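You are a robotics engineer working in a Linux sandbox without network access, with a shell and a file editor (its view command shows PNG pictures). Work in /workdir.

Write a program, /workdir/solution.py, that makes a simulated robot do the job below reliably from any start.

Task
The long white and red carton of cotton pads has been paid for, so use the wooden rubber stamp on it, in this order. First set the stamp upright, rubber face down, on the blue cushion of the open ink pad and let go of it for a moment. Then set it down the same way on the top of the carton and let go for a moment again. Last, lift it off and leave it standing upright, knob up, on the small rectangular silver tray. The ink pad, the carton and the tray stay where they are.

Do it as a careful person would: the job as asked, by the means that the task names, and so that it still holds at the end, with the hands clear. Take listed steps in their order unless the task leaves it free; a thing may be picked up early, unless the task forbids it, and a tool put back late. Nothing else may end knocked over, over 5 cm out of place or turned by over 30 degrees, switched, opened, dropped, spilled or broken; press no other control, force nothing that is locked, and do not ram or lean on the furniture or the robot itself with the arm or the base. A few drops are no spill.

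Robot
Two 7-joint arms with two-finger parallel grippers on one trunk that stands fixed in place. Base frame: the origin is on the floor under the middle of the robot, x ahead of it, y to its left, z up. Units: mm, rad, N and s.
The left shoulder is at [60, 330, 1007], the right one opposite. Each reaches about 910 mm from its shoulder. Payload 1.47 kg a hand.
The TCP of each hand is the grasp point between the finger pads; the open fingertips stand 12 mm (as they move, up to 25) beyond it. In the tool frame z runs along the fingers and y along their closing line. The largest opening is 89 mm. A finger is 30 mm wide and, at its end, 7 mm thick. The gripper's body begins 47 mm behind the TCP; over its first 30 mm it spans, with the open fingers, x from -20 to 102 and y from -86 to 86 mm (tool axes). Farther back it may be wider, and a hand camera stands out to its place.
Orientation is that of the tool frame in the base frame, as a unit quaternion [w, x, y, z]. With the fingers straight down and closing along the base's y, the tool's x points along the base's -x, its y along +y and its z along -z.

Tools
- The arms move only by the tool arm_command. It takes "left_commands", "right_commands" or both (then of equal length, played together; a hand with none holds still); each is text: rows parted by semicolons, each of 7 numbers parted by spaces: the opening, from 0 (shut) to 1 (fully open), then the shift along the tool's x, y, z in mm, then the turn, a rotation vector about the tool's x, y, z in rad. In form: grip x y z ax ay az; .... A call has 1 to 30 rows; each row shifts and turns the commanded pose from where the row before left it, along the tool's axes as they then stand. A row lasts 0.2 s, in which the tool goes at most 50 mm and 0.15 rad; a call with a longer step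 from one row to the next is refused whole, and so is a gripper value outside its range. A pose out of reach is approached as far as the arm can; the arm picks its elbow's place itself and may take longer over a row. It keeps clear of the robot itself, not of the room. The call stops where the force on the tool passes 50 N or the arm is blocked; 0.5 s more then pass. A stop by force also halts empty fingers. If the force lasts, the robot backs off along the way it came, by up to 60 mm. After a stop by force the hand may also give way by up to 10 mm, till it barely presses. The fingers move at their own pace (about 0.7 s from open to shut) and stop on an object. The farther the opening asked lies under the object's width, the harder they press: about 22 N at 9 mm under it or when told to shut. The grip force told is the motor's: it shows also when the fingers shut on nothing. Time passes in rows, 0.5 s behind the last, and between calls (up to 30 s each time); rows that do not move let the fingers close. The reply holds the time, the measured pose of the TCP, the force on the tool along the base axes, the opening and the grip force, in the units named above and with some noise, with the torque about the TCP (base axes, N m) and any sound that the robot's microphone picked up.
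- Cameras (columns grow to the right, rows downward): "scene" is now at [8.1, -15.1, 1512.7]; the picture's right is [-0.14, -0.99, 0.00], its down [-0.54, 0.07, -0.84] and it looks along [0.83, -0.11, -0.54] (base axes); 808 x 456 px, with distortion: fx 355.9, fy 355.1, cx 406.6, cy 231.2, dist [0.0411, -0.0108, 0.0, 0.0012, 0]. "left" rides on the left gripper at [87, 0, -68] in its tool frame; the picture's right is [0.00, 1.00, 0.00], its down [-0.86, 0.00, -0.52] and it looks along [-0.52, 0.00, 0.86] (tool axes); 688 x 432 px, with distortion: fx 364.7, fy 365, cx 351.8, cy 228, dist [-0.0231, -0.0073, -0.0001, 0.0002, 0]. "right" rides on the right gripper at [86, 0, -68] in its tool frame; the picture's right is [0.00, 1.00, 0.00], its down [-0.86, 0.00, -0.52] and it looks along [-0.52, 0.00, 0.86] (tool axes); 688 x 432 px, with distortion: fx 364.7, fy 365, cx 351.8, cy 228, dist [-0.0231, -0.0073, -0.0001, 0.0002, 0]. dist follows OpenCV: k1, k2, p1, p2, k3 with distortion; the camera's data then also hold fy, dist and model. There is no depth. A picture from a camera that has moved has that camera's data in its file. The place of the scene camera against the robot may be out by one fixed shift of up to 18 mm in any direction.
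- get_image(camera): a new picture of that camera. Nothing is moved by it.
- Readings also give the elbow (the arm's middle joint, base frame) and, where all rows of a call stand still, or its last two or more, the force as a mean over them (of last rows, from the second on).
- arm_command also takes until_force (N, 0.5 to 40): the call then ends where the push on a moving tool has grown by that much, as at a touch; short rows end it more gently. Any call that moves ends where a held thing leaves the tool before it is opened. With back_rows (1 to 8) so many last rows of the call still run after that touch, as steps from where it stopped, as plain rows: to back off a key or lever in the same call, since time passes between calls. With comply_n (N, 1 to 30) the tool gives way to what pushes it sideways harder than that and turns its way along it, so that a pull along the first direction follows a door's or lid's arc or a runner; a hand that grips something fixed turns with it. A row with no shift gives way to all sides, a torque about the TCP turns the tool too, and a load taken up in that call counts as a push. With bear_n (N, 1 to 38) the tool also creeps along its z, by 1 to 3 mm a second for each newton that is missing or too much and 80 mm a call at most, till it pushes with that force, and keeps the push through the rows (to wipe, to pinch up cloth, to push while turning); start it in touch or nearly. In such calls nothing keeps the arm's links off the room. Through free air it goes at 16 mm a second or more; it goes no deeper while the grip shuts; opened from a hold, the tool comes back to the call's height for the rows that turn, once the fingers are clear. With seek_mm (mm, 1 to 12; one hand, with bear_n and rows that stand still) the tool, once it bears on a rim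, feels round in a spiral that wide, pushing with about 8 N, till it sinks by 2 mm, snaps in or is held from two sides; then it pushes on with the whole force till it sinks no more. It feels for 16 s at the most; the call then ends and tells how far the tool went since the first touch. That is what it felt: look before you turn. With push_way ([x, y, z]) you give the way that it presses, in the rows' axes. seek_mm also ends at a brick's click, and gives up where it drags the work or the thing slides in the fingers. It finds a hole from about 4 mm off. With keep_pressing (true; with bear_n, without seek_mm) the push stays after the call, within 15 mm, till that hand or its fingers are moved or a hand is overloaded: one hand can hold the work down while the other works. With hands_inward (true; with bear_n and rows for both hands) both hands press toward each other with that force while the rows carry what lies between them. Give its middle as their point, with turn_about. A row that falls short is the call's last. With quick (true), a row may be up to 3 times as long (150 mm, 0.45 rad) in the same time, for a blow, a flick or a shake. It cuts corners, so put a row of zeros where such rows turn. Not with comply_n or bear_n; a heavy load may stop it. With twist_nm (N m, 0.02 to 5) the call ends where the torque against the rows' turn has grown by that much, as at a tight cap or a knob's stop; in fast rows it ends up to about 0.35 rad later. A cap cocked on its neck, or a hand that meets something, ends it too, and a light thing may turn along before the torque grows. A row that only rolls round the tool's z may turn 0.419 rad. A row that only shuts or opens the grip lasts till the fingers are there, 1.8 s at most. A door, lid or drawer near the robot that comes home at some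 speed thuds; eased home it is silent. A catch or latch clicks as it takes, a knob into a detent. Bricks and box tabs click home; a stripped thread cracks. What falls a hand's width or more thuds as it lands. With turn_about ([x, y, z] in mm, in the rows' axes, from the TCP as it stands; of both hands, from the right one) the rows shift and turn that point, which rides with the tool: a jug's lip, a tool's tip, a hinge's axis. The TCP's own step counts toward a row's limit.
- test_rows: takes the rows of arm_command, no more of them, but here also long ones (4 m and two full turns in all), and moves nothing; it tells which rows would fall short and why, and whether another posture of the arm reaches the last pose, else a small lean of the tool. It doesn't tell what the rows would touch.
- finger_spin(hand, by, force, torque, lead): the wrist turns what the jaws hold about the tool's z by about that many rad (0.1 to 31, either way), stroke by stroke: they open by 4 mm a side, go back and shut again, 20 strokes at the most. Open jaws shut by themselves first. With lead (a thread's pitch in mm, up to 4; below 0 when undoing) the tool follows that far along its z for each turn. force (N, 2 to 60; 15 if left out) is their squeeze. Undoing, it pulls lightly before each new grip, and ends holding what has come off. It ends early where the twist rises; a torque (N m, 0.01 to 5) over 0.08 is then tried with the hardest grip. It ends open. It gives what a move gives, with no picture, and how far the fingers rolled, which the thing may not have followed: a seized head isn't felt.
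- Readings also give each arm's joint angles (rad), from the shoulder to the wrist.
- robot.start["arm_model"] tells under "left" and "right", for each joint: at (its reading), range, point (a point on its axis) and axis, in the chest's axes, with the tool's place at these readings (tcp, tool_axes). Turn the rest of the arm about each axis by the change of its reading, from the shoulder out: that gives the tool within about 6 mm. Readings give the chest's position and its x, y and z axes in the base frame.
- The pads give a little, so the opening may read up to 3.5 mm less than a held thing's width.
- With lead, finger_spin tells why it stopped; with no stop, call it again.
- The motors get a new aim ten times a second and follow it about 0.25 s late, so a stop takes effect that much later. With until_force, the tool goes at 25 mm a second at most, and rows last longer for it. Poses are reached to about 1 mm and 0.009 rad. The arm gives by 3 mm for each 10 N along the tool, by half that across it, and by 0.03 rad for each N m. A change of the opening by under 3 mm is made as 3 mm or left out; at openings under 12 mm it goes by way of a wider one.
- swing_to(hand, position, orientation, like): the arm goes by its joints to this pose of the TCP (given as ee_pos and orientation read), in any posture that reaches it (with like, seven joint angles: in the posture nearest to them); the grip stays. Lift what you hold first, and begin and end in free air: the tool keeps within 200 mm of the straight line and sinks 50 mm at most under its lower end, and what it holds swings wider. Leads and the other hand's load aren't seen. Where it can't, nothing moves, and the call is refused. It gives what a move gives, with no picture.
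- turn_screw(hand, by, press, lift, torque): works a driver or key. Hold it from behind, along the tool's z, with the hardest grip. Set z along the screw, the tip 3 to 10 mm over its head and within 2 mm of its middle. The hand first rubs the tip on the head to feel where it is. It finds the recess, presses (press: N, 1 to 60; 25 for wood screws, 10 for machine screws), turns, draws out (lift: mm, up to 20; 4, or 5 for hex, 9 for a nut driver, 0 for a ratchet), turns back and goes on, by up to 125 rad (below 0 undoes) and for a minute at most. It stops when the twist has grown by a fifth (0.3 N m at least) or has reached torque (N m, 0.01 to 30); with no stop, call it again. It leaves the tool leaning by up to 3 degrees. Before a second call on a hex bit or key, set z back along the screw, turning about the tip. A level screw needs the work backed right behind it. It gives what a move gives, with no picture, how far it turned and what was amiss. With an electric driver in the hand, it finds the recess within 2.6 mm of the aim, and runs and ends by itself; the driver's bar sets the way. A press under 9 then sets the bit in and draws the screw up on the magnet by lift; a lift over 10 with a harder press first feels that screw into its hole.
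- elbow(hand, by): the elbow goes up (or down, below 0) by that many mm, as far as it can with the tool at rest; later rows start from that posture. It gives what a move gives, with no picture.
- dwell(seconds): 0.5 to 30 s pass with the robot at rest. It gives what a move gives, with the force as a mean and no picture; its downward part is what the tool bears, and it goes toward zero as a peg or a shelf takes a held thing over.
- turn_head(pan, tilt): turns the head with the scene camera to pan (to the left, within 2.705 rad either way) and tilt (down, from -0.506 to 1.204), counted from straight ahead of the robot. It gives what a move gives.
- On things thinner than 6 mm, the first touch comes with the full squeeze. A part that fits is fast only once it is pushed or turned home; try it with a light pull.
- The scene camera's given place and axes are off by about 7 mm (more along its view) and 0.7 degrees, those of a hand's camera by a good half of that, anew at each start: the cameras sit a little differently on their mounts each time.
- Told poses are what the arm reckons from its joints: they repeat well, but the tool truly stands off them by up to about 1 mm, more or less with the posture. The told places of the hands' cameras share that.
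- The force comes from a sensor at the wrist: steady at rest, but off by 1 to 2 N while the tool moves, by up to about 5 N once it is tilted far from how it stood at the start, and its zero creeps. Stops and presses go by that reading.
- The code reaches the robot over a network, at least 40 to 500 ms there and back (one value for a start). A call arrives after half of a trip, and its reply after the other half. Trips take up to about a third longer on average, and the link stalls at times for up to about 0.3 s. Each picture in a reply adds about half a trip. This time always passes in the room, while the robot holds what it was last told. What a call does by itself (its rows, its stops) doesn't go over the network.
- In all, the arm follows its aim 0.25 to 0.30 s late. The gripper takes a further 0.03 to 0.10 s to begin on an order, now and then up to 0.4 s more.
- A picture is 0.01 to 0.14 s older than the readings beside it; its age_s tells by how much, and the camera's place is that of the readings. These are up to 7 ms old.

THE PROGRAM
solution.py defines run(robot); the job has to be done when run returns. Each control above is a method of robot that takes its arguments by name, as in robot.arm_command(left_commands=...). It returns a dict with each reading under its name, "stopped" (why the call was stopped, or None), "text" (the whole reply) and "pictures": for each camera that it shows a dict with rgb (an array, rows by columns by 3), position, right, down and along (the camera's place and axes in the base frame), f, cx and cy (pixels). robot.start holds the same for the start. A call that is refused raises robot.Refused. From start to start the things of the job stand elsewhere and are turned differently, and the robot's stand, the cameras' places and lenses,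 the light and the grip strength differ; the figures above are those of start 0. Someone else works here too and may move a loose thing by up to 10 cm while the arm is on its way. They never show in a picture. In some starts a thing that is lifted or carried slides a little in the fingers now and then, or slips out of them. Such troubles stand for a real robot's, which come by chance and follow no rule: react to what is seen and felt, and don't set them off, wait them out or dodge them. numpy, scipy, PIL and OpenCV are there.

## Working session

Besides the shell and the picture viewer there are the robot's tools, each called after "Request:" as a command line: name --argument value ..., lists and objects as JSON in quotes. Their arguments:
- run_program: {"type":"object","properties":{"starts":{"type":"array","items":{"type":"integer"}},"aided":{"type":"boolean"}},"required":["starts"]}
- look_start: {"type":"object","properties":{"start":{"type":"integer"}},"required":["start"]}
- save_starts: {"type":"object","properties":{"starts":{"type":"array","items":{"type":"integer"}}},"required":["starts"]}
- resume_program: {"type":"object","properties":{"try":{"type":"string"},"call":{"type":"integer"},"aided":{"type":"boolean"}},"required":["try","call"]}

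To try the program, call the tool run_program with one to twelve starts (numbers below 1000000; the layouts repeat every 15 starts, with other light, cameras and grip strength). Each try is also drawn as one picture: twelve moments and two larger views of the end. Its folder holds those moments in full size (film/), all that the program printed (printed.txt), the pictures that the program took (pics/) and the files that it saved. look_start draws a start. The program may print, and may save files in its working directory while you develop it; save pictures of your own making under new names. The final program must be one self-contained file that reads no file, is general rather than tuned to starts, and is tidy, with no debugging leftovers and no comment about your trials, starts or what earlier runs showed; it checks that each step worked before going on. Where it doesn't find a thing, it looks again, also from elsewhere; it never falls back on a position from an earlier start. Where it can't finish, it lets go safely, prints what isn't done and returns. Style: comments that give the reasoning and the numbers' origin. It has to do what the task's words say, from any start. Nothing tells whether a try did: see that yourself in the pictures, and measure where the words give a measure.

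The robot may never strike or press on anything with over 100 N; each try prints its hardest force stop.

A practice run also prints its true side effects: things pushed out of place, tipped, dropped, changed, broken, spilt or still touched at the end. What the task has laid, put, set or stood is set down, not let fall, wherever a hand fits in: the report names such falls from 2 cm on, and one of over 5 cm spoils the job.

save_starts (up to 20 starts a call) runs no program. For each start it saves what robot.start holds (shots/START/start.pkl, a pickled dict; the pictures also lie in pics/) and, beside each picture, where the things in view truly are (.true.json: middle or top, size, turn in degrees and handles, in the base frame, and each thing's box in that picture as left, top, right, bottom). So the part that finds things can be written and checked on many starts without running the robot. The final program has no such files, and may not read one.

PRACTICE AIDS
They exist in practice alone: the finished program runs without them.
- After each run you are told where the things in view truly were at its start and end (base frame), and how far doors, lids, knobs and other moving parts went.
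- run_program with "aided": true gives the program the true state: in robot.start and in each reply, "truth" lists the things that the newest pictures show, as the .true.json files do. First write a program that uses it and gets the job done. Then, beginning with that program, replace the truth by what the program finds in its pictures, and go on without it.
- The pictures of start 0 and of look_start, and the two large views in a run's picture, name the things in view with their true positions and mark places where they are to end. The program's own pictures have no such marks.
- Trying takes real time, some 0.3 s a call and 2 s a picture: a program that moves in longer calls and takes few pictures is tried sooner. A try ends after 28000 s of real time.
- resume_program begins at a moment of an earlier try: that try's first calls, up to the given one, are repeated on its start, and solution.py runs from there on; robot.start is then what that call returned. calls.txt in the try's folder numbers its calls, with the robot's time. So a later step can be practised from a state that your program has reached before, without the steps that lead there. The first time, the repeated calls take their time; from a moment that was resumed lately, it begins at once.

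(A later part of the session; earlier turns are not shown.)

View /workdir/pics/sc_0.png

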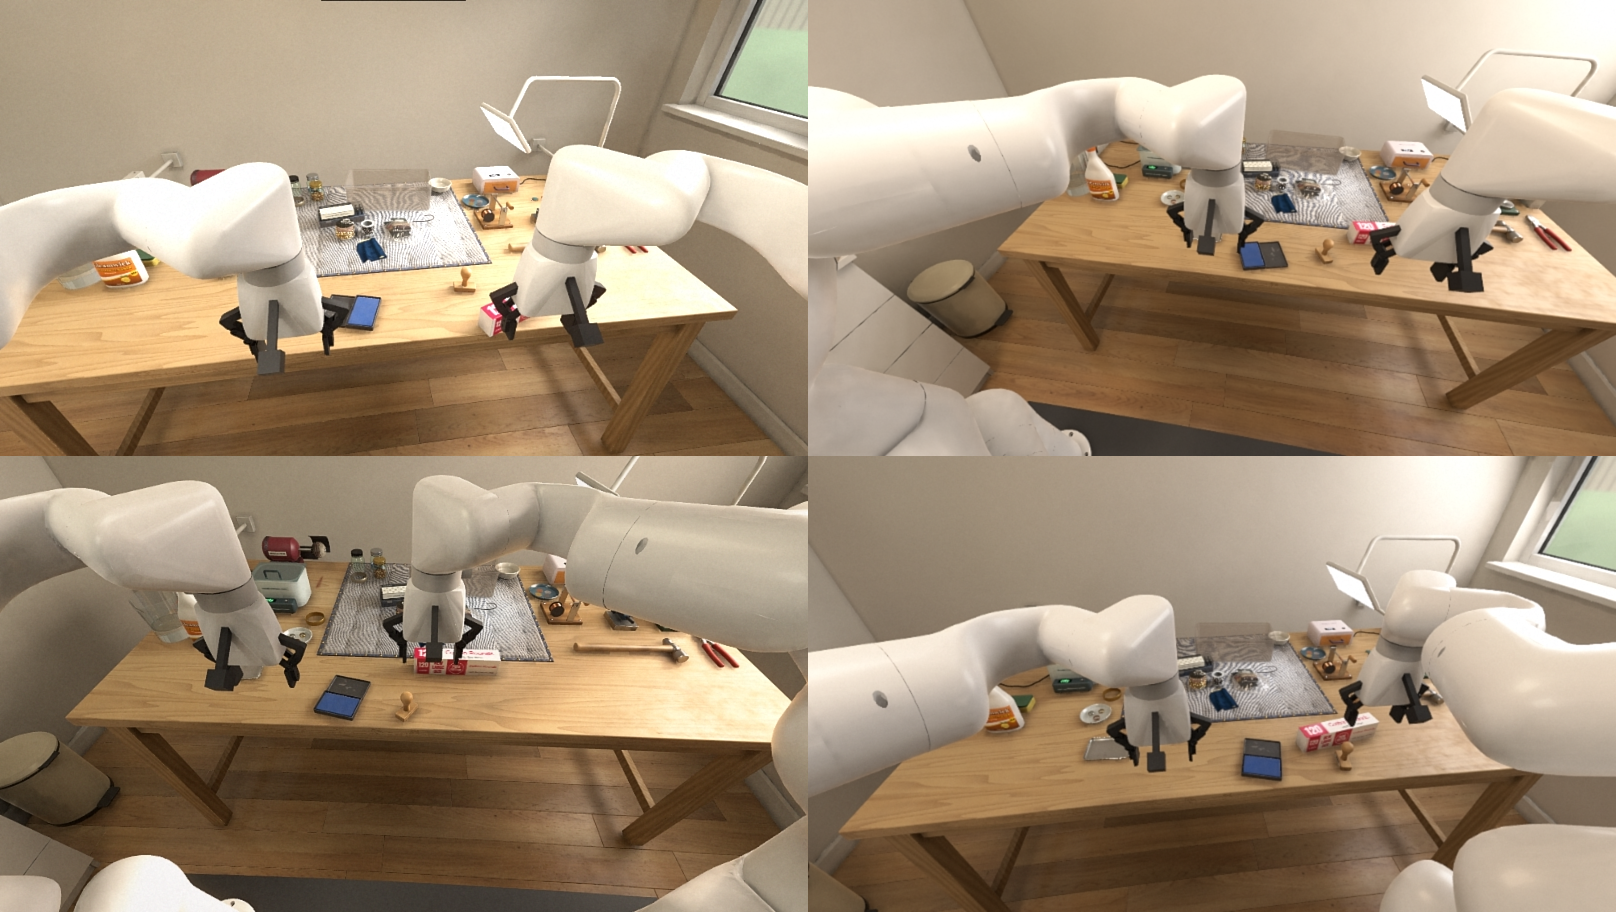

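View /workdir/pics/sc_4.png

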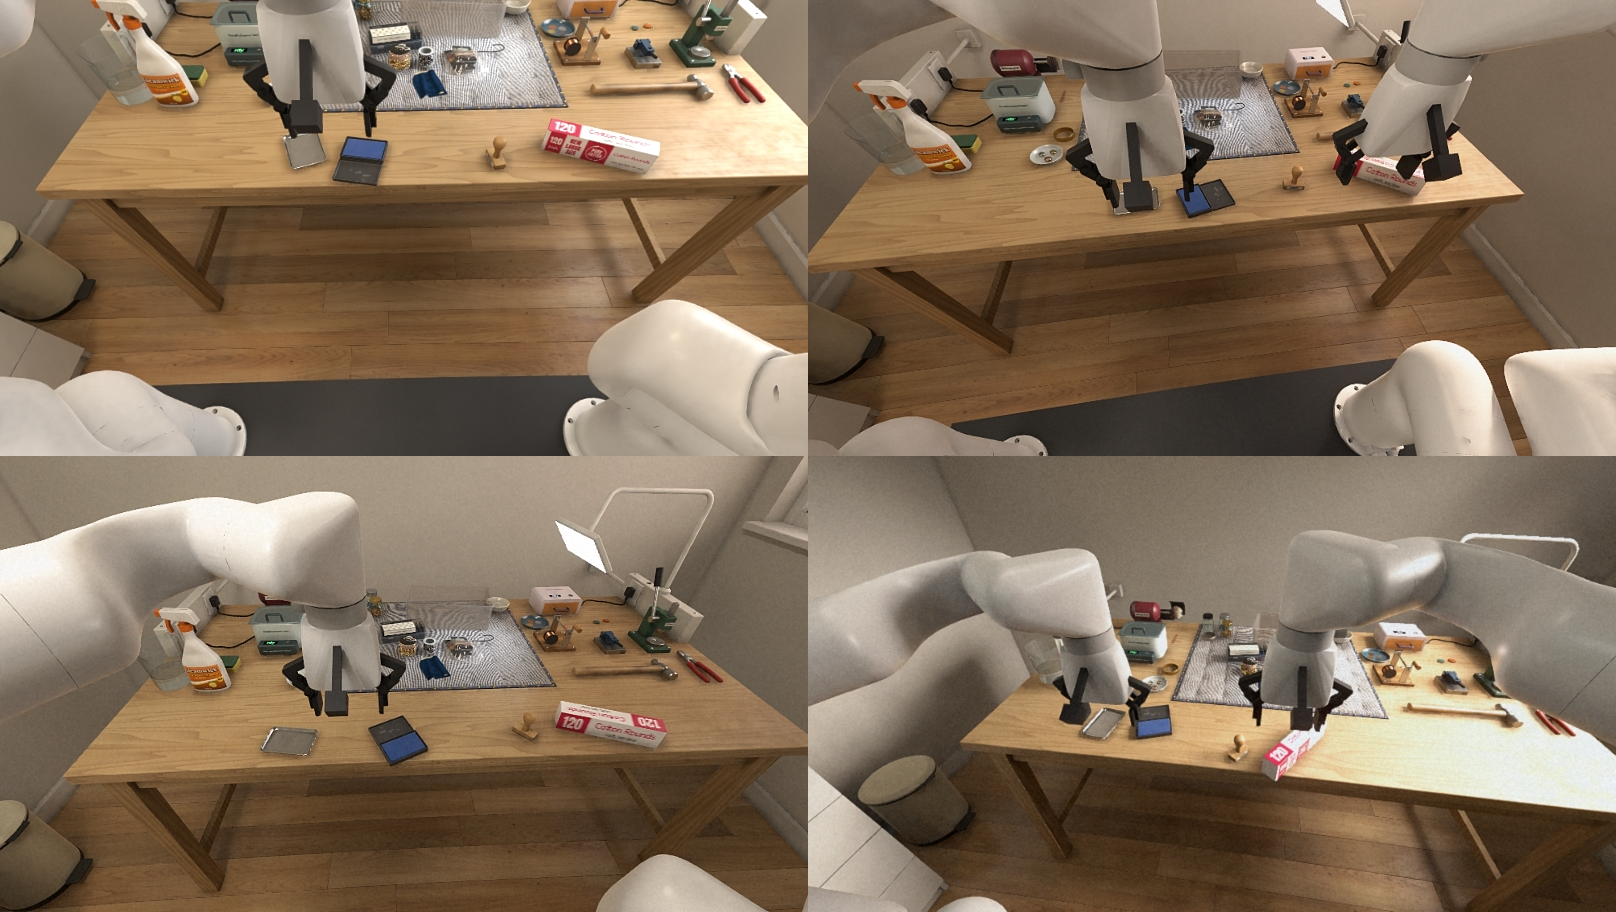

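View /workdir/pics/sc_8.png

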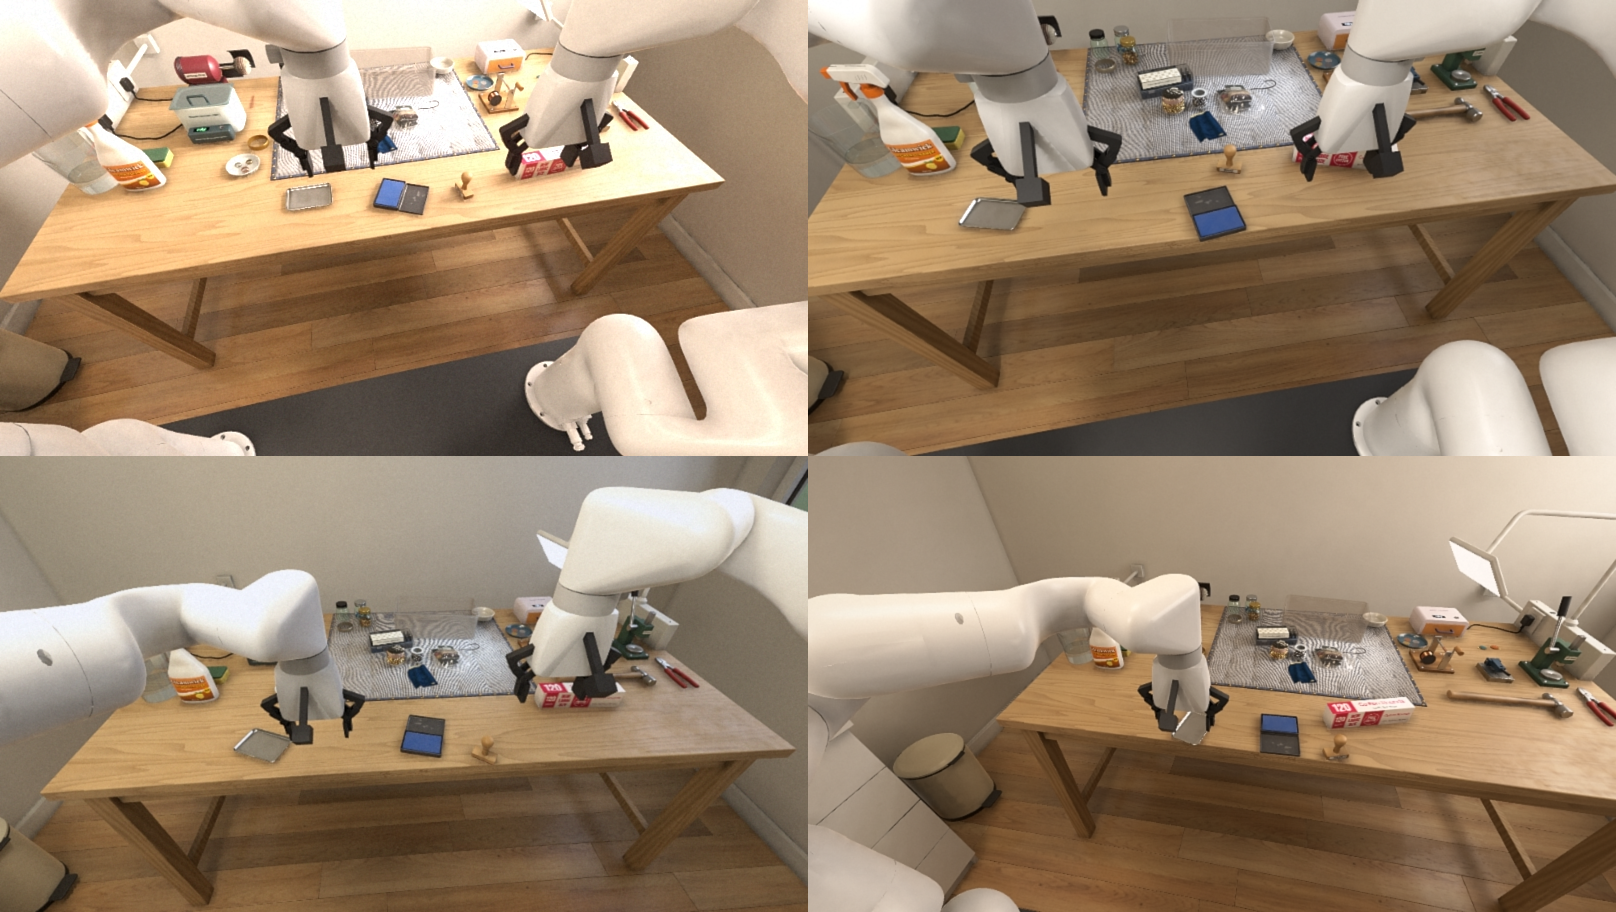

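View /workdir/pics/sc_12.png

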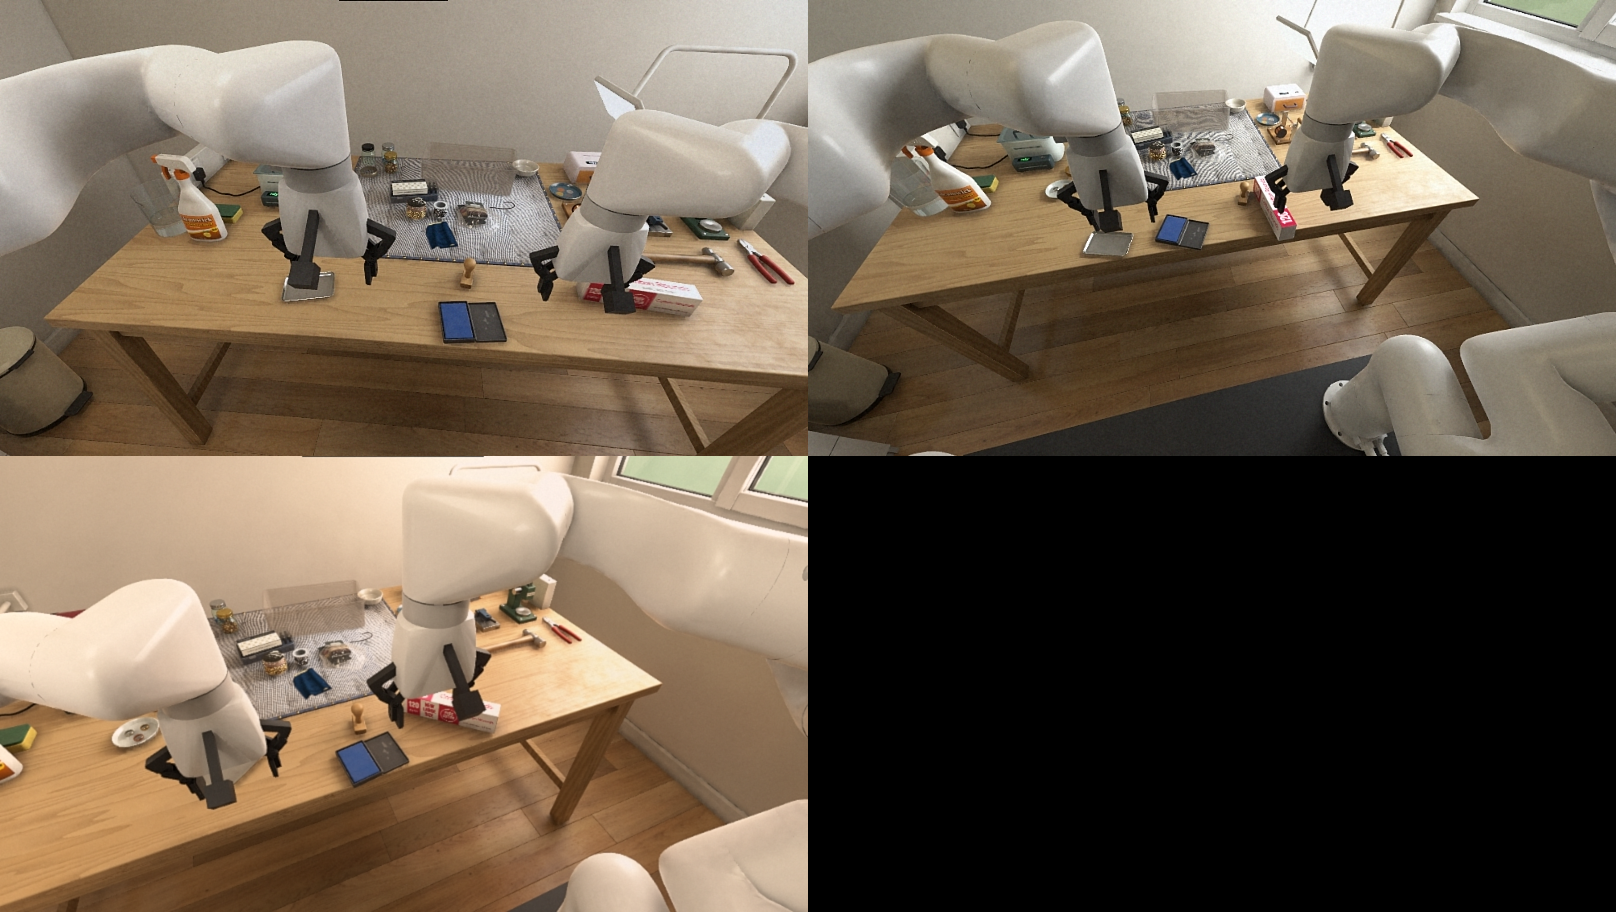

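```bash
mkdir -p /workdir/dev; cd /workdir; cat > dev/base.py <<'E'
import json, pickle
import numpy as np, cv2
from scipy.spatial.transform import Rotation as Rot

def tool_axes(az, tilt):
    z = np.array([np.sin(tilt)*np.cos(az), np.sin(tilt)*np.sin(az), -np.cos(tilt)])
    x = np.array([np.cos(tilt)*np.cos(az), np.cos(tilt)*np.sin(az), np.sin(tilt)])
    return np.column_stack([x, np.cross(z, x), z])

def pose_of(r, hand):
    w, x, y, z = r[hand+'_orientation']
    return np.array(r[hand+'_ee_pos'], float), Rot.from_quat([x, y, z, w]).as_matrix()

def quat(R):
    x, y, z, w = Rot.from_matrix(R).as_quat()
    return [float(w), float(x), float(y), float(z)]

def rows_between(p0, R0, p1, R1, grip, step=45., turn=0.14, n=None):
    rv = Rot.from_matrix(R0.T @ R1).as_rotvec()
    n = n or max(1, int(np.ceil(max(np.linalg.norm(p1-p0)/step, np.linalg.norm(rv)/turn))))
    rows = []
    R = R0
    dR = Rot.from_rotvec(rv/n).as_matrix()
    for i in range(n):
        rows.append([grip, *(R.T @ (p1-p0)/n), *(rv/n)])
        R = R @ dR
    return rows

def text(rows):
    return '; '.join(' '.join(f'{v:.4f}' for v in r) for r in rows)
E
cat dev/base.py > solution.py; cat >> solution.py <<'E'

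def run(robot):
    import time
    st = {'r': robot.start, 'n': 0}
    def log(r, tag):
        st['r'] = r
        print('==', tag, 'stopped', r['stopped'], list(r.get('pictures', {}).keys()))
        print(r['text'])
    def go(hand, p, R, grip=1.0, **kw):
        p0, R0 = pose_of(st['r'], hand)
        rows = rows_between(p0, R0, np.array(p, float), R, grip)
        r = robot.arm_command(**{hand+'_commands': text(rows)}, **kw)
        log(r, f'go {hand} {p}')
    def pic(cam):
        r = robot.get_image(camera=cam)
        print('pic', cam, list(r.keys()), list(r['pictures'].keys()))
    print(robot.start['truth'])
    print([m for m in dir(robot) if not m.startswith('_')])
    T = {(t['name'], 'top' in t): t for t in robot.start['truth']}
    s = np.array(T[('rubber stamp', False)]['centre'])
    r = robot.arm_command(left_commands=text([[1,0,0,0,0,0,-np.pi/8]]*8), right_commands=text([[1,0,0,0,0,0,np.pi/8]]*8))
    log(r, 'roll')
    print(r.keys())
    go('left', [600, 250, 1150], tool_axes(0, np.radians(31)))
    go('right', [600, -400, 1150], tool_axes(0, np.radians(31)))
    pic('left'); pic('right'); pic('scene')
    r = robot.test_rows(right_commands=text([[1,100,0,300,0,0,0]]))
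    print(r.keys()); print(r['text'])
    go('right', s+[-40, 0, 150], tool_axes(0, np.radians(31)))
    pic('right')
    go('right', s+[-40, 0, 70], tool_axes(0, np.radians(31)))
    pic('right')
    go('right', s+[-90, 0, 70], tool_axes(0, np.radians(70)))
    pic('right')
    go('right', s+[-120, 0, 50], tool_axes(0, np.radians(90)))
    pic('right'); pic('scene')
E
```

```text
(no output)
```

Request:
run_program --starts '[6]' --aided true

```text
start 6: the program ran to its end; ended at 14 s after 16 calls; force stops 0; side effects: none; picture: runs/002_start6/film.png
truly, at the start (base frame, mm): rubber stamp middle [618.0, -351.0, 839.0], turned 43.0 degrees; ink pad top [577.0, -17.0, 814.0], turned -65.0 degrees; cotton pad carton middle [615.0, -565.0, 831.0], turned 70.0 degrees; silver tray top [618.0, 283.0, 804.0], turned -99.0 degrees; ink pad middle [610.0, -2.0, 808.0], turned -65.0 degrees
truly, at the end (base frame, mm): rubber stamp middle [618.0, -351.0, 839.0], turned 43.0 degrees; ink pad top [577.0, -17.0, 814.0], turned -65.0 degrees; cotton pad carton middle [615.0, -565.0, 831.0], turned 70.0 degrees; silver tray top [618.0, 283.0, 804.0], turned -99.0 degrees; silver display tray middle [618.0, 283.0, 804.0], turned -99.0 degrees; ink pad middle [610.0, -2.0, 808.0], turned -65.0 degrees; copper ring middle [872.0, 295.0, 807.0], turned -90.0 degrees
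s allow a turn about the tool's z of: [0.0, -6.283]
chest position: [0.1, -0.0, 1007.0]
chest axes: [[1.0, 0.0, 0.0], [0.0, 1.0, 0.0], [0.0, 0.0, 1.0]]
head pan, tilt: [-0.059, 0.682]
pic right ['stopped', 'text', 'taken', 'truth', 'pictures'] ['right']
== go right [ 528. -351.  909.] stopped None []
time_s: 12.0
left_ee_pos: [599.4, 250.3, 1149.5]
left_orientation: [0.0, 0.964, 0.001, 0.266]
left_ft_force: [-1.0, 0.5, 0.5]
left_ft_torque: [-0.06, -0.09, -0.04]
left_grip_width: 88.8
left_finger_force: 0.0
left_joint angles: [0.15, -0.164, 0.024, 1.904, -0.113, 0.873, 0.227]
left_elbow: [63.8, 328.1, 1304.9]
right_ee_pos: [275.2, -656.7, 1111.4]
right_orientation: [0.004, 0.815, 0.579, 0.007]
right_ft_force: [-0.3, 0.0, 0.3]
right_ft_torque: [0.02, -0.04, -0.01]
right_grip_width: 88.8
right_finger_force: 0.0
right_joint angles: [-3.051, -1.34, 0.759, 1.796, 1.073, 2.269, 3.065]
right_elbow: [338.9, -340.9, 1110.8]
right hand out of reach, approached as far as the arm can: row 1 (row 1: joint 1, 7 at its end (1 is at the shoulder); short by 32.0 mm and 0.122 rad)
right joints allow a turn about the tool's z of: [0.0, -6.283]
chest position: [0.1, -0.0, 1007.0]
chest axes: [[1.0, 0.0, 0.0], [0.0, 1.0, 0.0], [0.0, 0.0, 1.0]]
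head pan, tilt: [-0.059, 0.682]
pic right ['stopped', 'text', 'taken', 'truth', 'pictures'] ['right']
== go right [ 498. -351.  889.] stopped None []
time_s: 13.2
left_ee_pos: [599.4, 250.2, 1149.5]
left_orientation: [0.0, 0.964, 0.001, 0.266]
left_ft_force: [-1.2, 0.5, 0.6]
left_ft_torque: [-0.06, -0.11, -0.04]
left_grip_width: 88.8
left_finger_force: 0.1
left_joint angles: [0.15, -0.164, 0.024, 1.904, -0.113, 0.873, 0.227]
left_elbow: [63.8, 328.1, 1304.9]
right_ee_pos: [276.3, -653.8, 1109.5]
right_orientation: [0.004, 0.815, 0.579, 0.013]
right_ft_force: [-0.3, -0.2, 0.0]
right_ft_torque: [0.04, -0.04, 0.0]
right_grip_width: 88.8
right_finger_force: 0.1
right_joint angles: [-3.06, -1.353, 0.752, 1.803, 1.084, 2.29, 3.058]
right_elbow: [340.0, -343.2, 1108.0]
right hand out of reach, approached as far as the arm can: row 1 (row 1: joint 1, 7 at its end (1 is at the shoulder); short by 27.0 mm and 0.122 rad)
right joints allow a turn about the tool's z of: [0.0, -6.283]
chest position: [0.1, -0.0, 1007.0]
chest axes: [[1.0, 0.0, 0.0], [0.0, 1.0, 0.0], [0.0, 0.0, 1.0]]
head pan, tilt: [-0.059, 0.682]
pic right ['stopped', 'text', 'taken', 'truth', 'pictures'] ['right']
pic scene ['stopped', 'text', 'taken', 'truth', 'pictures'] ['scene']
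```

```bash
cd /workdir/runs/002_start6; ls . pics film; cat calls.txt; head -c 7000 printed.txt
```

```text
.:
calls.txt
film
film.png
pics
printed.txt
solution.py

film:
00_0s.png
01_0s.png
02_6s.png
03_6s.png
04_6s.png
05_8s.png
06_8s.png
07_14s.png
08_14s.png
09_14s.png
10_14s.png
11_14s.png

pics:
000_left.json
000_left.png
000_right.json
000_right.png
000_scene.json
000_scene.png
005_left.json
005_left.png
006_right.json
006_right.png
007_scene.json
007_scene.png
010_right.json
010_right.png
012_right.json
012_right.png
014_right.json
014_right.png
016_right.json
016_right.png
017_scene.json
017_scene.png
1 3.2 s arm_command
2 6.1 s arm_command
3 7.8 s arm_command
4 8.0 s get_image
5 8.3 s get_image
6 8.5 s get_image
7 8.8 s test_rows
8 9.7 s arm_command
9 9.9 s get_image
10 10.9 s arm_command
11 11.1 s get_image
12 12.0 s arm_command
13 12.2 s get_image
14 13.2 s arm_command
15 13.3 s get_image
16 13.6 s get_image
[{'name': 'rubber stamp', 'centre': [618.0, -351.0, 839.0], 'size': [62.0, 32.0, 78.0], 'yaw': 43.0, 'tilt': 0, 'foot_top_z': [800.0, 878.0]}, {'name': 'ink pad', 'top': [577.0, -17.0, 814.0], 'size': [96.0, 58.0], 'yaw': -65.0}, {'name': 'cotton pad carton', 'centre': [615.0, -565.0, 831.0], 'size': [245.0, 48.0, 62.0], 'yaw': 70.0, 'tilt': 0, 'foot_top_z': [800.0, 862.0]}, {'name': 'silver tray', 'top': [618.0, 283.0, 804.0], 'size': [118.0, 78.0], 'yaw': -99.0}, {'name': 'ink pad', 'centre': [610.0, -2.0, 808.0], 'size': [110.0, 144.0, 16.0], 'yaw': -65.0, 'tilt': 0, 'foot_top_z': [800.0, 816.0]}]
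['Refused', 'start']
== roll stopped None []
time_s: 3.2
left_ee_pos: [384.9, 72.0, 1140.5]
left_orientation: [-0.001, 0.83, -0.557, 0.002]
left_ft_force: [-0.2, 0.1, -0.1]
left_ft_torque: [-0.01, -0.02, 0.0]
left_grip_width: 88.8
left_finger_force: 0.1
left_joint angles: [0.471, -0.192, 0.173, 1.745, 0.031, 1.581, -0.539]
left_elbow: [50.9, 324.0, 1303.9]
right_ee_pos: [270.3, -667.2, 1117.8]
right_orientation: [0.002, 0.81, 0.586, -0.003]
right_ft_force: [-0.4, 0.0, 0.0]
right_ft_torque: [0.01, -0.06, -0.01]
right_grip_width: 88.8
right_finger_force: 0.1
right_joint angles: [-3.058, -1.299, 0.784, 1.759, 1.051, 2.232, 3.058]
right_elbow: [333.9, -344.2, 1121.0]
right hand out of reach, approached as far as the arm can: row 5 (row 5: joint 1, 7 at its end (1 is at the shoulder); short by 2.0 mm and 0.07 rad)
left joints allow a turn about the tool's z of: [2.443, -3.665]
right joints allow a turn about the tool's z of: [0.0, -6.283]
chest position: [0.1, -0.0, 1007.0]
chest axes: [[1.0, 0.0, 0.0], [0.0, 1.0, 0.0], [0.0, 0.0, 1.0]]
head pan, tilt: [-0.059, 0.682]
dict_keys(['stopped', 'text', 'time_s', 'left_ee_pos', 'left_orientation', 'left_ft_force', 'left_ft_torque', 'left_grip_width', 'left_finger_force', 'left_joint angles', 'left_elbow', 'right_ee_pos', 'right_orientation', 'right_ft_force', 'right_ft_torque', 'right_grip_width', 'right_finger_force', 'right_joint angles', 'right_elbow', 'right hand out of reach, approached as far as the arm can', "left joints allow a turn about the tool's z of", "right joints allow a turn about the tool's z of", 'chest position', 'chest axes', 'head pan, tilt', 'truth', 'pictures'])
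== go left [600, 250, 1150] stopped None []
time_s: 6.1
left_ee_pos: [599.6, 250.6, 1149.2]
left_orientation: [0.001, 0.964, 0.001, 0.266]
left_ft_force: [-1.0, 0.2, 0.6]
left_ft_torque: [-0.03, -0.09, -0.02]
left_grip_width: 88.8
left_finger_force: 0.1
left_joint angles: [0.15, -0.162, 0.024, 1.904, -0.112, 0.873, 0.227]
left_elbow: [63.8, 328.1, 1304.9]
right_ee_pos: [270.2, -667.2, 1117.8]
right_orientation: [0.002, 0.81, 0.586, -0.003]
right_ft_force: [-0.1, 0.1, 0.0]
right_ft_torque: [-0.02, -0.02, 0.0]
right_grip_width: 88.8
right_finger_force: 0.2
right_joint angles: [-3.058, -1.299, 0.784, 1.759, 1.051, 2.232, 3.058]
right_elbow: [333.9, -344.2, 1121.0]
left joints allow a turn about the tool's z of: [3.316, -2.793]
chest position: [0.1, -0.0, 1007.0]
chest axes: [[1.0, 0.0, 0.0], [0.0, 1.0, 0.0], [0.0, 0.0, 1.0]]
head pan, tilt: [-0.059, 0.682]
== go right [600, -400, 1150] stopped None []
time_s: 7.8
left_ee_pos: [599.4, 250.3, 1149.5]
left_orientation: [0.0, 0.964, 0.001, 0.266]
left_ft_force: [-1.3, 0.5, 0.8]
left_ft_torque: [-0.06, -0.11, -0.04]
left_grip_width: 88.8
left_finger_force: 0.1
left_joint angles: [0.15, -0.164, 0.024, 1.904, -0.113, 0.873, 0.227]
left_elbow: [63.8, 328.1, 1304.9]
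right_ee_pos: [271.8, -665.7, 1116.5]
right_orientation: [0.002, 0.81, 0.586, -0.003]
right_ft_force: [-0.2, 0.3, -0.1]
right_ft_torque: [-0.05, -0.03, -0.01]
right_grip_width: 88.8
right_finger_force: 0.1
right_joint angles: [-3.051, -1.304, 0.784, 1.765, 1.051, 2.232, 3.061]
right_elbow: [335.0, -342.1, 1120.0]
right hand out of reach, approached as far as the arm can: row 1 (row 1: joint 1, 7 at its end (1 is at the shoulder); short by 40.0 mm and 0.122 rad)
right joints allow a turn about the tool's z of: [0.0, -6.283]
chest position: [0.1, -0.0, 1007.0]
chest axes: [[1.0, 0.0, 0.0], [0.0, 1.0, 0.0], [0.0, 0.0, 1.0]]
head pan, tilt: [-0.059, 0.682]
pic left ['stopped', 'text', 'taken', 'truth', 'pictures'] ['left']
pic right ['stopped', 'text', 'taken', 'truth', 'pictures'] ['right']
pic scene ['stopped', 'text', 'taken', 'truth', 'pictures'] ['scene']
dict_keys(['stopped', 'text', 'right hand would fall short', 'truth', 'pictures'])
right hand would fall short: row 1 (row 1: joint 2, 7 at its end (1 is at the shoulder); short by 111.0 mm and 0.0 rad; another posture of the arm reaches the last pose)
== go right [ 578. -351.  989.] stopped None []
time_s: 9.7
left_ee_pos: [599.4, 250.2, 1149.5]
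left_orientation: [0.0, 0.964, 0.001, 0.266]
left_ft_force: [-1.0, 0.4, 0.8]
left_ft_torque: [-0.05, -0.08, -0.03]
left_grip_width: 88.8
left_finger_force: 0.1
left_joint angles: [0.15, -0.164, 0.024, 1.904, -0.113, 0.873, 0.227]
left_elbow: [63.8, 328.1, 1304.9]
right_ee_pos: [272.7, -663.7, 1115.6]
right_orientation: [0.005, 0.813, 0.582, 0.001]
right_ft_force: [-0.2, -0.1, 0.0]
right_ft_torque: [0.01, -0.03, -0.01]
right_grip_width: 88.8
right_finger_force: 0.1
right_joint angles: [-3.06, -1.319, 0.77, 1.773, 1.066, 2.25, 3.061]
right_elbow: [337.1, -343.9, 1115.9]
right hand out of reach, approached as far as the arm can: row 1 (row 1: joint 1, 7 at its end (1 is at the shoulder); short by 39.0 mm and 0.122 rad)
right joints allow a turn about the tool's z of: [0.0, -6.283]
chest position: [0.1, -0.0, 1007.0]
chest axes: [[1.0, 0.0, 0.0], [0.0, 1.0, 0.0], [0.0, 0.0, 1.0]]
head pan, tilt: [-0.059, 0.682]
pic right ['stopped', 'text', 'taken', 'truth', 'pictures'] ['right']
== go right [ 578. -351.  909.] stopped None []
time_s: 10.9
left_ee_pos: [599.4, 250.3, 1149.5]
left_orientation: [0.0, 0.964, 0.001, 0.266]
left_ft_force: [-1.1, 0.4, 0.9]
left_ft_torque: [-0.04, -0.08, -0.03]
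left_grip_width: 88.8
left_finger_force: 0.1
left_joint angles: [0.15, -0.164, 0.024, 1.904, -0.113, 0.873, 0.227]
left_elbow: [63.8, 328.1, 1304.9]
right_ee_pos: [274.2, -659.8, 1113.2]
right_orientation: [0.002, 0.813, 0.583, 0.003]
right_ft_force: [-0.2, -0.2, 0.3]
right_ft_torque: [0.02, -0.03, -0.01]
right_grip_width: 88.8
right_finger_force: 0.0
right_joint angles: [-3.051, -1.323, 0.771, 1.78, 1.061, 2.255, 3.063]
right_elbow: [337.1, -341.1, 1115.0]
right hand out of reach, approached as far as the arm can: row 1 (row 1: joint 1, 7 at its end (1 is at the shoulder); short by 40.0 mm and 0.122 rad)
right joints allow a turn about the tool's z of: [0.0, -6.283]
chest position: [0.1, -0.0, 1007.0]
chest axes: [[1.0, 0.0, 0.0], [0.0, 1.0, 0.0], [0.0, 0.0, 1.0]]
head pan, tilt: [-0.059, 0.682]
pic right ['stopped', 'text', 'taken', 'truth', 'pictures'] ['right']
== go right [ 528. -351.  909.] stopped None []
time_s: 12.0
left_ee_pos: [599.4, 250.3, 1149.5]
left_orientation: [0.0, 0.964, 0.001, 0.266]
left_ft_force: [-1.0, 0.5, 0.5]
left_ft_torque: [-0.06, -0.09, -0.04]
left_
```

View /workdir/runs/002_start6/film.png

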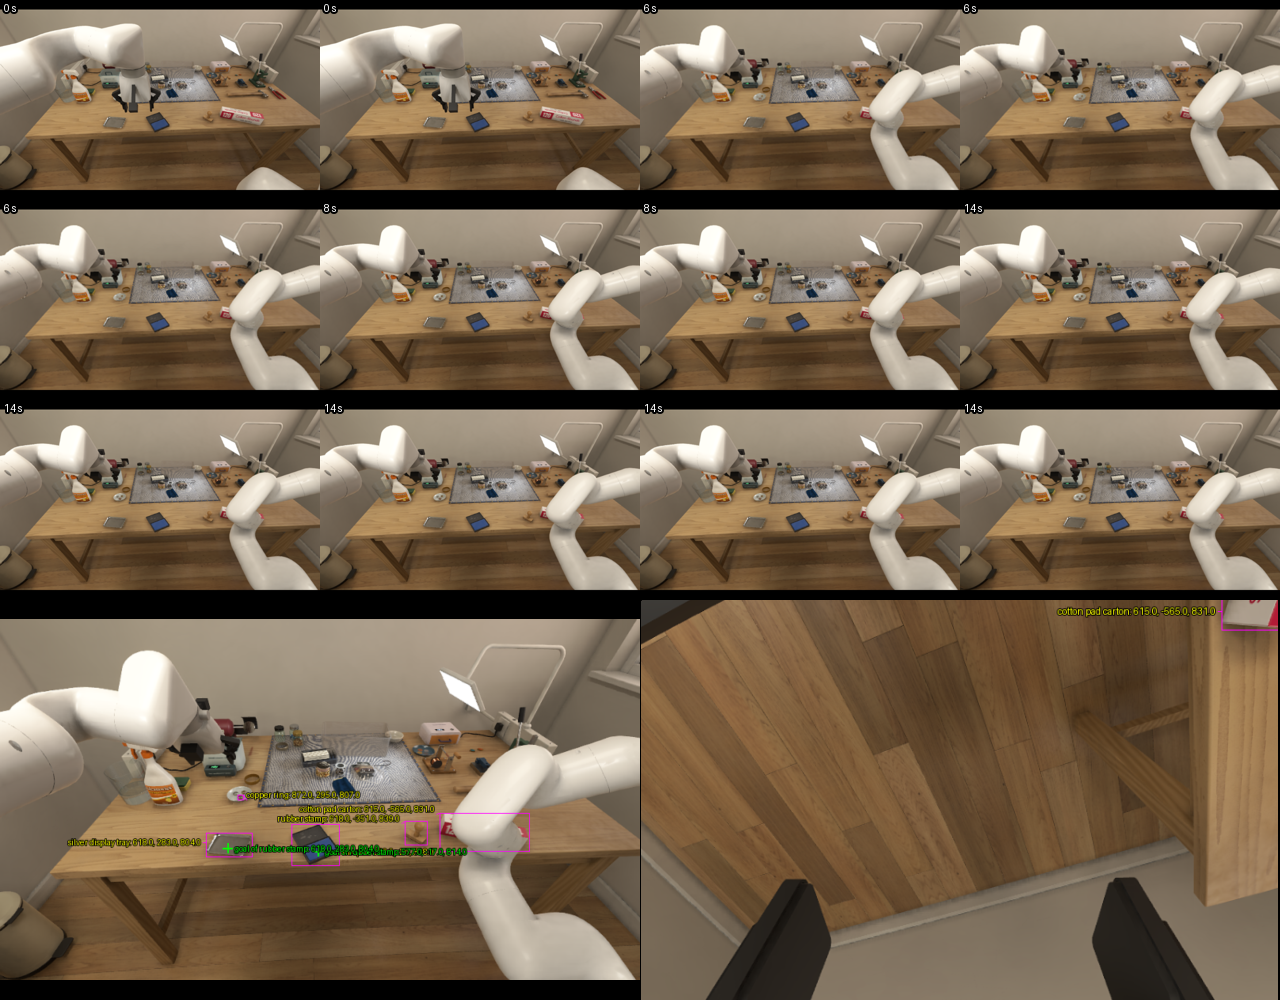

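```bash
cd /workdir; cat >> dev/base.py <<'E'

class Kin:
    def __init__(self, start, hand):
        m = start['arm_model'][hand]
        C = np.array(start['chest axes']).T
        c = np.array(start['chest position'])
        self.at = np.array(m['at']); self.range = np.array(m['range'])
        self.point = np.array(m['point']) @ C.T + c
        ax = np.array(m['axis']) @ C.T
        self.axis = ax/np.linalg.norm(ax, axis=1)[:, None]
        self.tcp = C @ np.array(m['tcp']) + c
        self.R = Rot.from_matrix(C @ np.array(m['tool_axes']).T).as_matrix()
    def fk(self, q):
        R, t = np.eye(3), np.zeros(3)
        pts, axs = [], []
        turns = Rot.from_rotvec(self.axis*(np.asarray(q)-self.at)[:, None]).as_matrix()
        for p, a, T in zip(self.point, self.axis, turns):
            pts.append(R @ p + t); axs.append(R @ a)
            t = t + R @ (p - T @ p); R = R @ T
        return R @ self.tcp + t, R @ self.R, np.array(pts), np.array(axs)
    def ik(self, p, R, q0):
        q = np.array(q0, float)
        for it in range(80):
            pp, RR, pts, axs = self.fk(q)
            e = np.r_[(p-pp)/300, Rot.from_matrix(R @ RR.T).as_rotvec()]
            if np.linalg.norm(e) < 1e-3: return q
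            J = np.vstack([np.cross(axs, pp-pts).T/300, axs.T])
            dq = J.T @ np.linalg.solve(J @ J.T + 2e-3*np.eye(6), e)
            q = np.clip(q + dq*min(1, 0.3/np.abs(dq).max()), self.range[:, 0]+.05, self.range[:, 1]-.05)
        return None
E
python3 - <<'E'
import sys; sys.path.insert(0,'dev')
from base import *
np.set_printoptions(precision=2,suppress=True,linewidth=160)
for i in range(15):
    s=pickle.load(open(f'shots/{i}/start.pkl','rb'))
    print(i, s['left_joint angles'], s['right_joint angles'])
    out=[]
    for h,y in (('left',250),('right',-400)):
        k=Kin(s,h)
        p,R,_,_=k.fk([0,-.16,0,1.9,0,.87,0])
        out+= [p,R[:,0],R[:,2]]
    if i<2: print(out)
for h,y in (('left',250),('right',-400)):
    k=Kin(s,h)
    print(k.ik(np.array([600,y,1150.]),tool_axes(0,.54),[0,-.16,0,1.9,0,.87,0]))
    p,R,pts,axs=k.fk([0,0,0,0,0,0,0]); print(p,R,pts,axs,sep='\n')
E
```

```text
0 [0.873, -0.278, -0.201, 2.032, -0.056, 1.382, -2.452] [1.241, -0.852, -0.684, 2.211, -0.496, 1.644, -2.431]
[array([ 606.56,  329.78, 1149.18]), array([0.86, 0.  , 0.51]), array([ 0.51, -0.  , -0.86]), array([ 606.3 , -330.21, 1149.19]), array([ 0.86, -0.  ,  0.51]), array([ 0.51, -0.  , -0.86])]
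1 [0.611, -0.192, 0.065, 1.871, 0.012, 1.461, -2.468] [1.274, -0.808, -0.679, 2.128, -0.475, 1.684, -2.433]
[array([ 606.41,  329.99, 1149.15]), array([ 0.86, -0.  ,  0.51]), array([ 0.51, -0.  , -0.86]), array([ 606.3 , -329.79, 1149.25]), array([ 0.86, -0.  ,  0.51]), array([ 0.51, -0.  , -0.86])]
2 [1.162, -0.7, -0.651, 2.164, -0.401, 1.566, -2.506] [0.436, 0.098, 0.23, 1.625, -0.023, 1.421, -2.473]
3 [0.579, -0.138, 0.131, 1.892, 0.017, 1.386, -2.435] [-1.073, -0.454, 0.74, 2.037, 0.298, 1.456, 2.719]
4 [0.656, -0.211, -0.007, 1.737, -0.002, 1.618, -2.492] [-0.719, -0.223, -0.14, 1.733, -0.03, 1.63, 2.285]
5 [0.775, -0.218, 0.077, 1.728, 0.017, 1.632, -2.29] [1.278, -0.93, -0.607, 2.061, -0.501, 1.871, -2.421]
6 [0.637, -0.185, 0.03, 1.74, 0.005, 1.587, -2.475] [-0.88, -0.251, -0.11, 1.871, -0.028, 1.52, 2.155]
7 [1.285, -0.682, -0.688, 2.037, -0.414, 1.658, -2.463] [0.661, -0.169, 0.016, 1.71, 0.003, 1.599, -2.464]
8 [0.637, -0.054, 0.106, 1.593, 0.007, 1.602, -2.396] [1.297, -0.906, -0.637, 2.086, -0.504, 1.819, -2.407]
9 [0.92, -0.354, -0.264, 1.991, -0.091, 1.492, -2.463] [1.272, -0.794, -0.7, 2.173, -0.48, 1.627, -2.431]
10 [0.579, -0.119, -0.068, 1.936, -0.009, 1.325, -2.627] [1.491, -0.717, -0.82, 1.855, -0.515, 1.792, -2.454]
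11 [1.445, -0.333, -0.86, 2.018, -0.257, 1.353, -2.473] [-0.857, -0.243, -0.033, 1.833, -0.007, 1.552, 2.253]
12 [0.714, -0.339, -0.108, 1.881, -0.035, 1.599, -2.531] [1.599, -0.745, -0.948, 2.053, -0.583, 1.581, -2.347]
13 [0.611, -0.192, 0.061, 1.838, 0.012, 1.496, -2.473] [1.274, -0.801, -0.688, 2.143, -0.475, 1.662, -2.433]
14 [0.723, -0.213, -0.042, 1.997, -0.009, 1.358, -2.461] [1.133, -0.635, -0.436, 2.03, -0.255, 1.698, -2.4]
[ 0.05 -0.16  0.12  1.9  -0.09  0.87  0.21]
[ -40.88  330.04 1889.53]
[[-1. -0.  0.]
 [ 0. -1.  0.]
 [ 0.  0.  1.]]
[[  60.07  329.99 1007.1 ]
 [  60.07  329.99 1007.1 ]
 [  60.04  330.   1300.06]
 [ 112.52  329.99 1300.15]
 [  35.05  329.99 1642.74]
 [  35.05  329.99 1642.74]
 [ -40.88  330.   1739.73]]
[[ 0.  0. -1.]
 [ 0.  1.  0.]
 [-0. -0. -1.]
 [ 0.  1.  0.]
 [ 0.  0. -1.]
 [ 0.  1.  0.]
 [-0. -0. -1.]]
[-0.04 -0.17 -0.1   1.91  0.08  0.87 -0.18]
[ -41.09 -330.05 1889.35]
[[-1. -0. -0.]
 [ 0. -1. -0.]
 [-0. -0.  1.]]
[[  59.93 -330.01 1007.1 ]
 [  59.93 -330.01 1007.1 ]
 [  59.92 -330.03 1300.06]
 [ 112.44 -330.04 1300.08]
 [  34.91 -330.04 1642.53]
 [  34.91 -330.04 1642.53]
 [ -41.07 -330.02 1739.55]]
[[ 0.  0.  1.]
 [ 0.  1.  0.]
 [ 0. -0.  1.]
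 [ 0.  1.  0.]
 [ 0.  0.  1.]
 [ 0.  1.  0.]
 [-0. -0.  1.]]
```

View /workdir/runs/002_start6/pics/005_left.png

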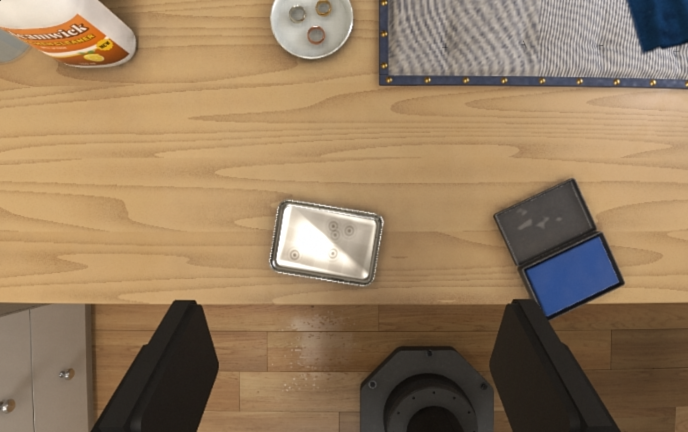

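```bash
cd /workdir; cat dev/base.py > solution.py; cat >> solution.py <<'E'

def run(robot):
    st = {'r': robot.start}
    K = {h: Kin(robot.start, h) for h in ('left', 'right')}
    def log(r, tag, hand):
        st['r'] = r
        print('==', tag, 'stopped', r['stopped'], r['time_s'], {k: v for k, v in r.items() if k.startswith(hand)})
    def go(hand, p, R, grip=1.0, **kw):
        p0, R0 = pose_of(st['r'], hand)
        rows = rows_between(p0, R0, np.array(p, float), R, grip)
        r = robot.arm_command(**{hand+'_commands': text(rows)}, **kw)
        log(r, f'go {hand} {p}', hand)
    def swing(hand, p, R):
        q = K[hand].ik(np.array(p, float), R, [0, -.16, 0, 1.9, 0, .87, 0])
        r = robot.swing_to(hand=hand, position=[float(v) for v in p], orientation=quat(R), like=[float(v) for v in q])
        log(r, f'swing {q}', hand)
    def pic(cam):
        r = robot.get_image(camera=cam)
        print(r['text'], r['taken'])
    T = {(t['name'], 'top' in t): t for t in robot.start['truth']}
    s = np.array(T[('rubber stamp', False)]['centre'])
    yaw = np.radians(T[('rubber stamp', False)]['yaw'])
    swing('left', [600, 250, 1150], tool_axes(0, np.radians(31)))
    swing('right', [600, -400, 1150], tool_axes(0, np.radians(31)))
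    pic('right'); pic('scene')
    go('right', s+[-40, 0, 150], tool_axes(0, np.radians(31)))
    pic('right')
    go('right', s+[-40, 0, 70], tool_axes(0, np.radians(31)))
    pic('right')
    for az in (yaw, yaw-np.pi/2):
        d = np.array([np.cos(az), np.sin(az), 0])
        go('right', s-60*d+[0, 0, 90], tool_axes(az, np.radians(60)))
        pic('right')
        go('right', s-50*d+[0, 0, 45], tool_axes(az, np.radians(85)))
        pic('right'); pic('scene')
        go('right', s-60*d+[0, 0, 120], tool_axes(az, np.radians(60)))
E
```

```text
(no output)
```

Request:
run_program --starts '[6]' --aided true

```text
start 6: the program ran to its end; ended at 26 s after 20 calls; force stops 0; side effects: none; picture: runs/003_start6/film.png
truly, at the start (base frame, mm): rubber stamp middle [618.0, -351.0, 839.0], turned 43.0 degrees; ink pad top [577.0, -17.0, 814.0], turned -65.0 degrees; cotton pad carton middle [615.0, -565.0, 831.0], turned 70.0 degrees; silver tray top [618.0, 283.0, 804.0], turned -99.0 degrees; ink pad middle [610.0, -2.0, 808.0], turned -65.0 degrees
truly, at the end (base frame, mm): rubber stamp middle [618.0, -351.0, 839.0], turned 43.0 degrees; ink pad top [577.0, -17.0, 814.0], turned -65.0 degrees; cotton pad carton middle [615.0, -565.0, 831.0], turned 70.0 degrees; silver tray top [618.0, 283.0, 804.0], turned -99.0 degrees; ink pad middle [610.0, -2.0, 808.0], turned -65.0 degrees; silver display tray middle [618.0, 283.0, 804.0], turned -99.0 degrees; polishing cloth middle [918.0, -140.0, 813.0], its own corners [[980.0, -155.0, 811.0], [962.0, -94.0, 815.0], [849.0, -107.0, 811.0], [871.0, -189.0, 811.0]], 46% lying open; rouge cloth middle [924.0, -135.0, 813.0], its own corners [[989.0, -148.0, 813.0], [970.0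, -94.0, 813.0], [861.0, -123.0, 814.0], [875.0, -178.0, 813.0]], 100% lying open; copper ring middle [872.0, 295.0, 807.0], turned -90.0 degrees; clear cord bag middle [1001.0, -252.0, 822.0]
4.0], "right joints allow a turn about the tool's z of": [5.236, -0.698]}
taken 
== go right [ 581.43231492 -385.099918    884.        ] stopped None 15.1 {'right_ee_pos': [581.2, -385.6, 884.0], 'right_orientation': [-0.246, 0.685, 0.272, 0.629], 'right_ft_force': [-1.3, 1.7, -2.7], 'right_ft_torque': [0.28, -0.31, -0.33], 'right_grip_width': 88.8, 'right_finger_force': 0.0, 'right_joint angles': [-0.335, 0.424, -0.218, 2.3, 1.831, 1.452, -2.71], 'right_elbow': [213.9, -395.9, 1252.8], "right joints allow a turn about the tool's z of": [5.76, -0.349]}
taken 
taken 
== go right [ 574.1187779 -391.9199016  959.       ] stopped None 17.1 {'right_ee_pos': [574.1, -391.6, 958.2], 'right_orientation': [-0.184, 0.807, 0.314, 0.465], 'right_ft_force': [-1.2, 1.2, -2.2], 'right_ft_torque': [0.11, -0.3, -0.24], 'right_grip_width': 88.8, 'right_finger_force': 0.1, 'right_joint angles': [-0.19, 0.026, -0.229, 2.306, 1.415, 0.942, -2.164], 'right_elbow': [115.0, -353.2, 1299.0], "right joints allow a turn about the tool's z of": [5.061, -0.873]}
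== go right [ 577.0800984 -307.1187779  929.       ] stopped None 21.9 {'right_ee_pos': [576.4, -307.3, 929.2], 'right_orientation': [0.199, 0.794, -0.343, 0.46], 'right_ft_force': [-2.5, 1.3, 1.3], 'right_ft_torque': [0.03, -0.06, 0.1], 'right_grip_width': 88.8, 'right_finger_force': 0.1, 'right_joint angles': [1.283, 0.763, -0.935, 1.925, 2.334, -0.627, -1.094], 'right_elbow': [163.9, -126.1, 1196.9], "right joints allow a turn about the tool's z of": [4.712, -2.269]}
taken 
== go right [ 583.900082   -314.43231492  884.        ] stopped None 23.6 {'right_ee_pos': [584.1, -314.0, 883.5], 'right_orientation': [0.267, 0.676, -0.295, 0.62], 'right_ft_force': [-3.4, 2.3, 1.6], 'right_ft_torque': [0.14, 0.11, 0.11], 'right_grip_width': 88.8, 'right_finger_force': 0.0, 'right_joint angles': [1.421, 1.417, -1.031, 1.902, 2.309, -0.585, -0.588], 'right_elbow': [149.2, -46.0, 1025.0], "right joints allow a turn about the tool's z of": [4.189, -2.793]}
taken 
taken 
== go right [ 577.0800984 -307.1187779  959.       ] stopped None 25.8 {'right_ee_pos': [577.4, -307.1, 959.4], 'right_orientation': [0.201, 0.795, -0.345, 0.456], 'right_ft_force': [-2.4, 1.4, 1.0], 'right_ft_torque': [-0.02, -0.1, 0.09], 'right_grip_width': 88.8, 'right_finger_force': 0.1, 'right_joint angles': [1.257, 0.677, -0.918, 1.881, 2.328, -0.702, -1.178], 'right_elbow': [163.9, -144.9, 1215.1], "right joints allow a turn about the tool's z of": [4.712, -2.094]}
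```

```bash
cd /workdir/runs/003_start6; ls pics | grep png; python3 - <<'E'
import cv2, glob, numpy as np
fs=sorted(glob.glob('pics/*_right.png'))[1:]
ims=[cv2.imread(f) for f in fs]
while len(ims)%2: ims.append(np.zeros_like(ims[0]))
cv2.imwrite('/workdir/pics/m.png',np.vstack([np.hstack(ims[i:i+2]) for i in range(0,len(ims),2)]))
E
```

```text
000_left.png
000_right.png
000_scene.png
004_right.png
005_scene.png
007_right.png
009_right.png
012_right.png
014_right.png
015_scene.png
019_right.png
021_right.png
022_scene.png
```

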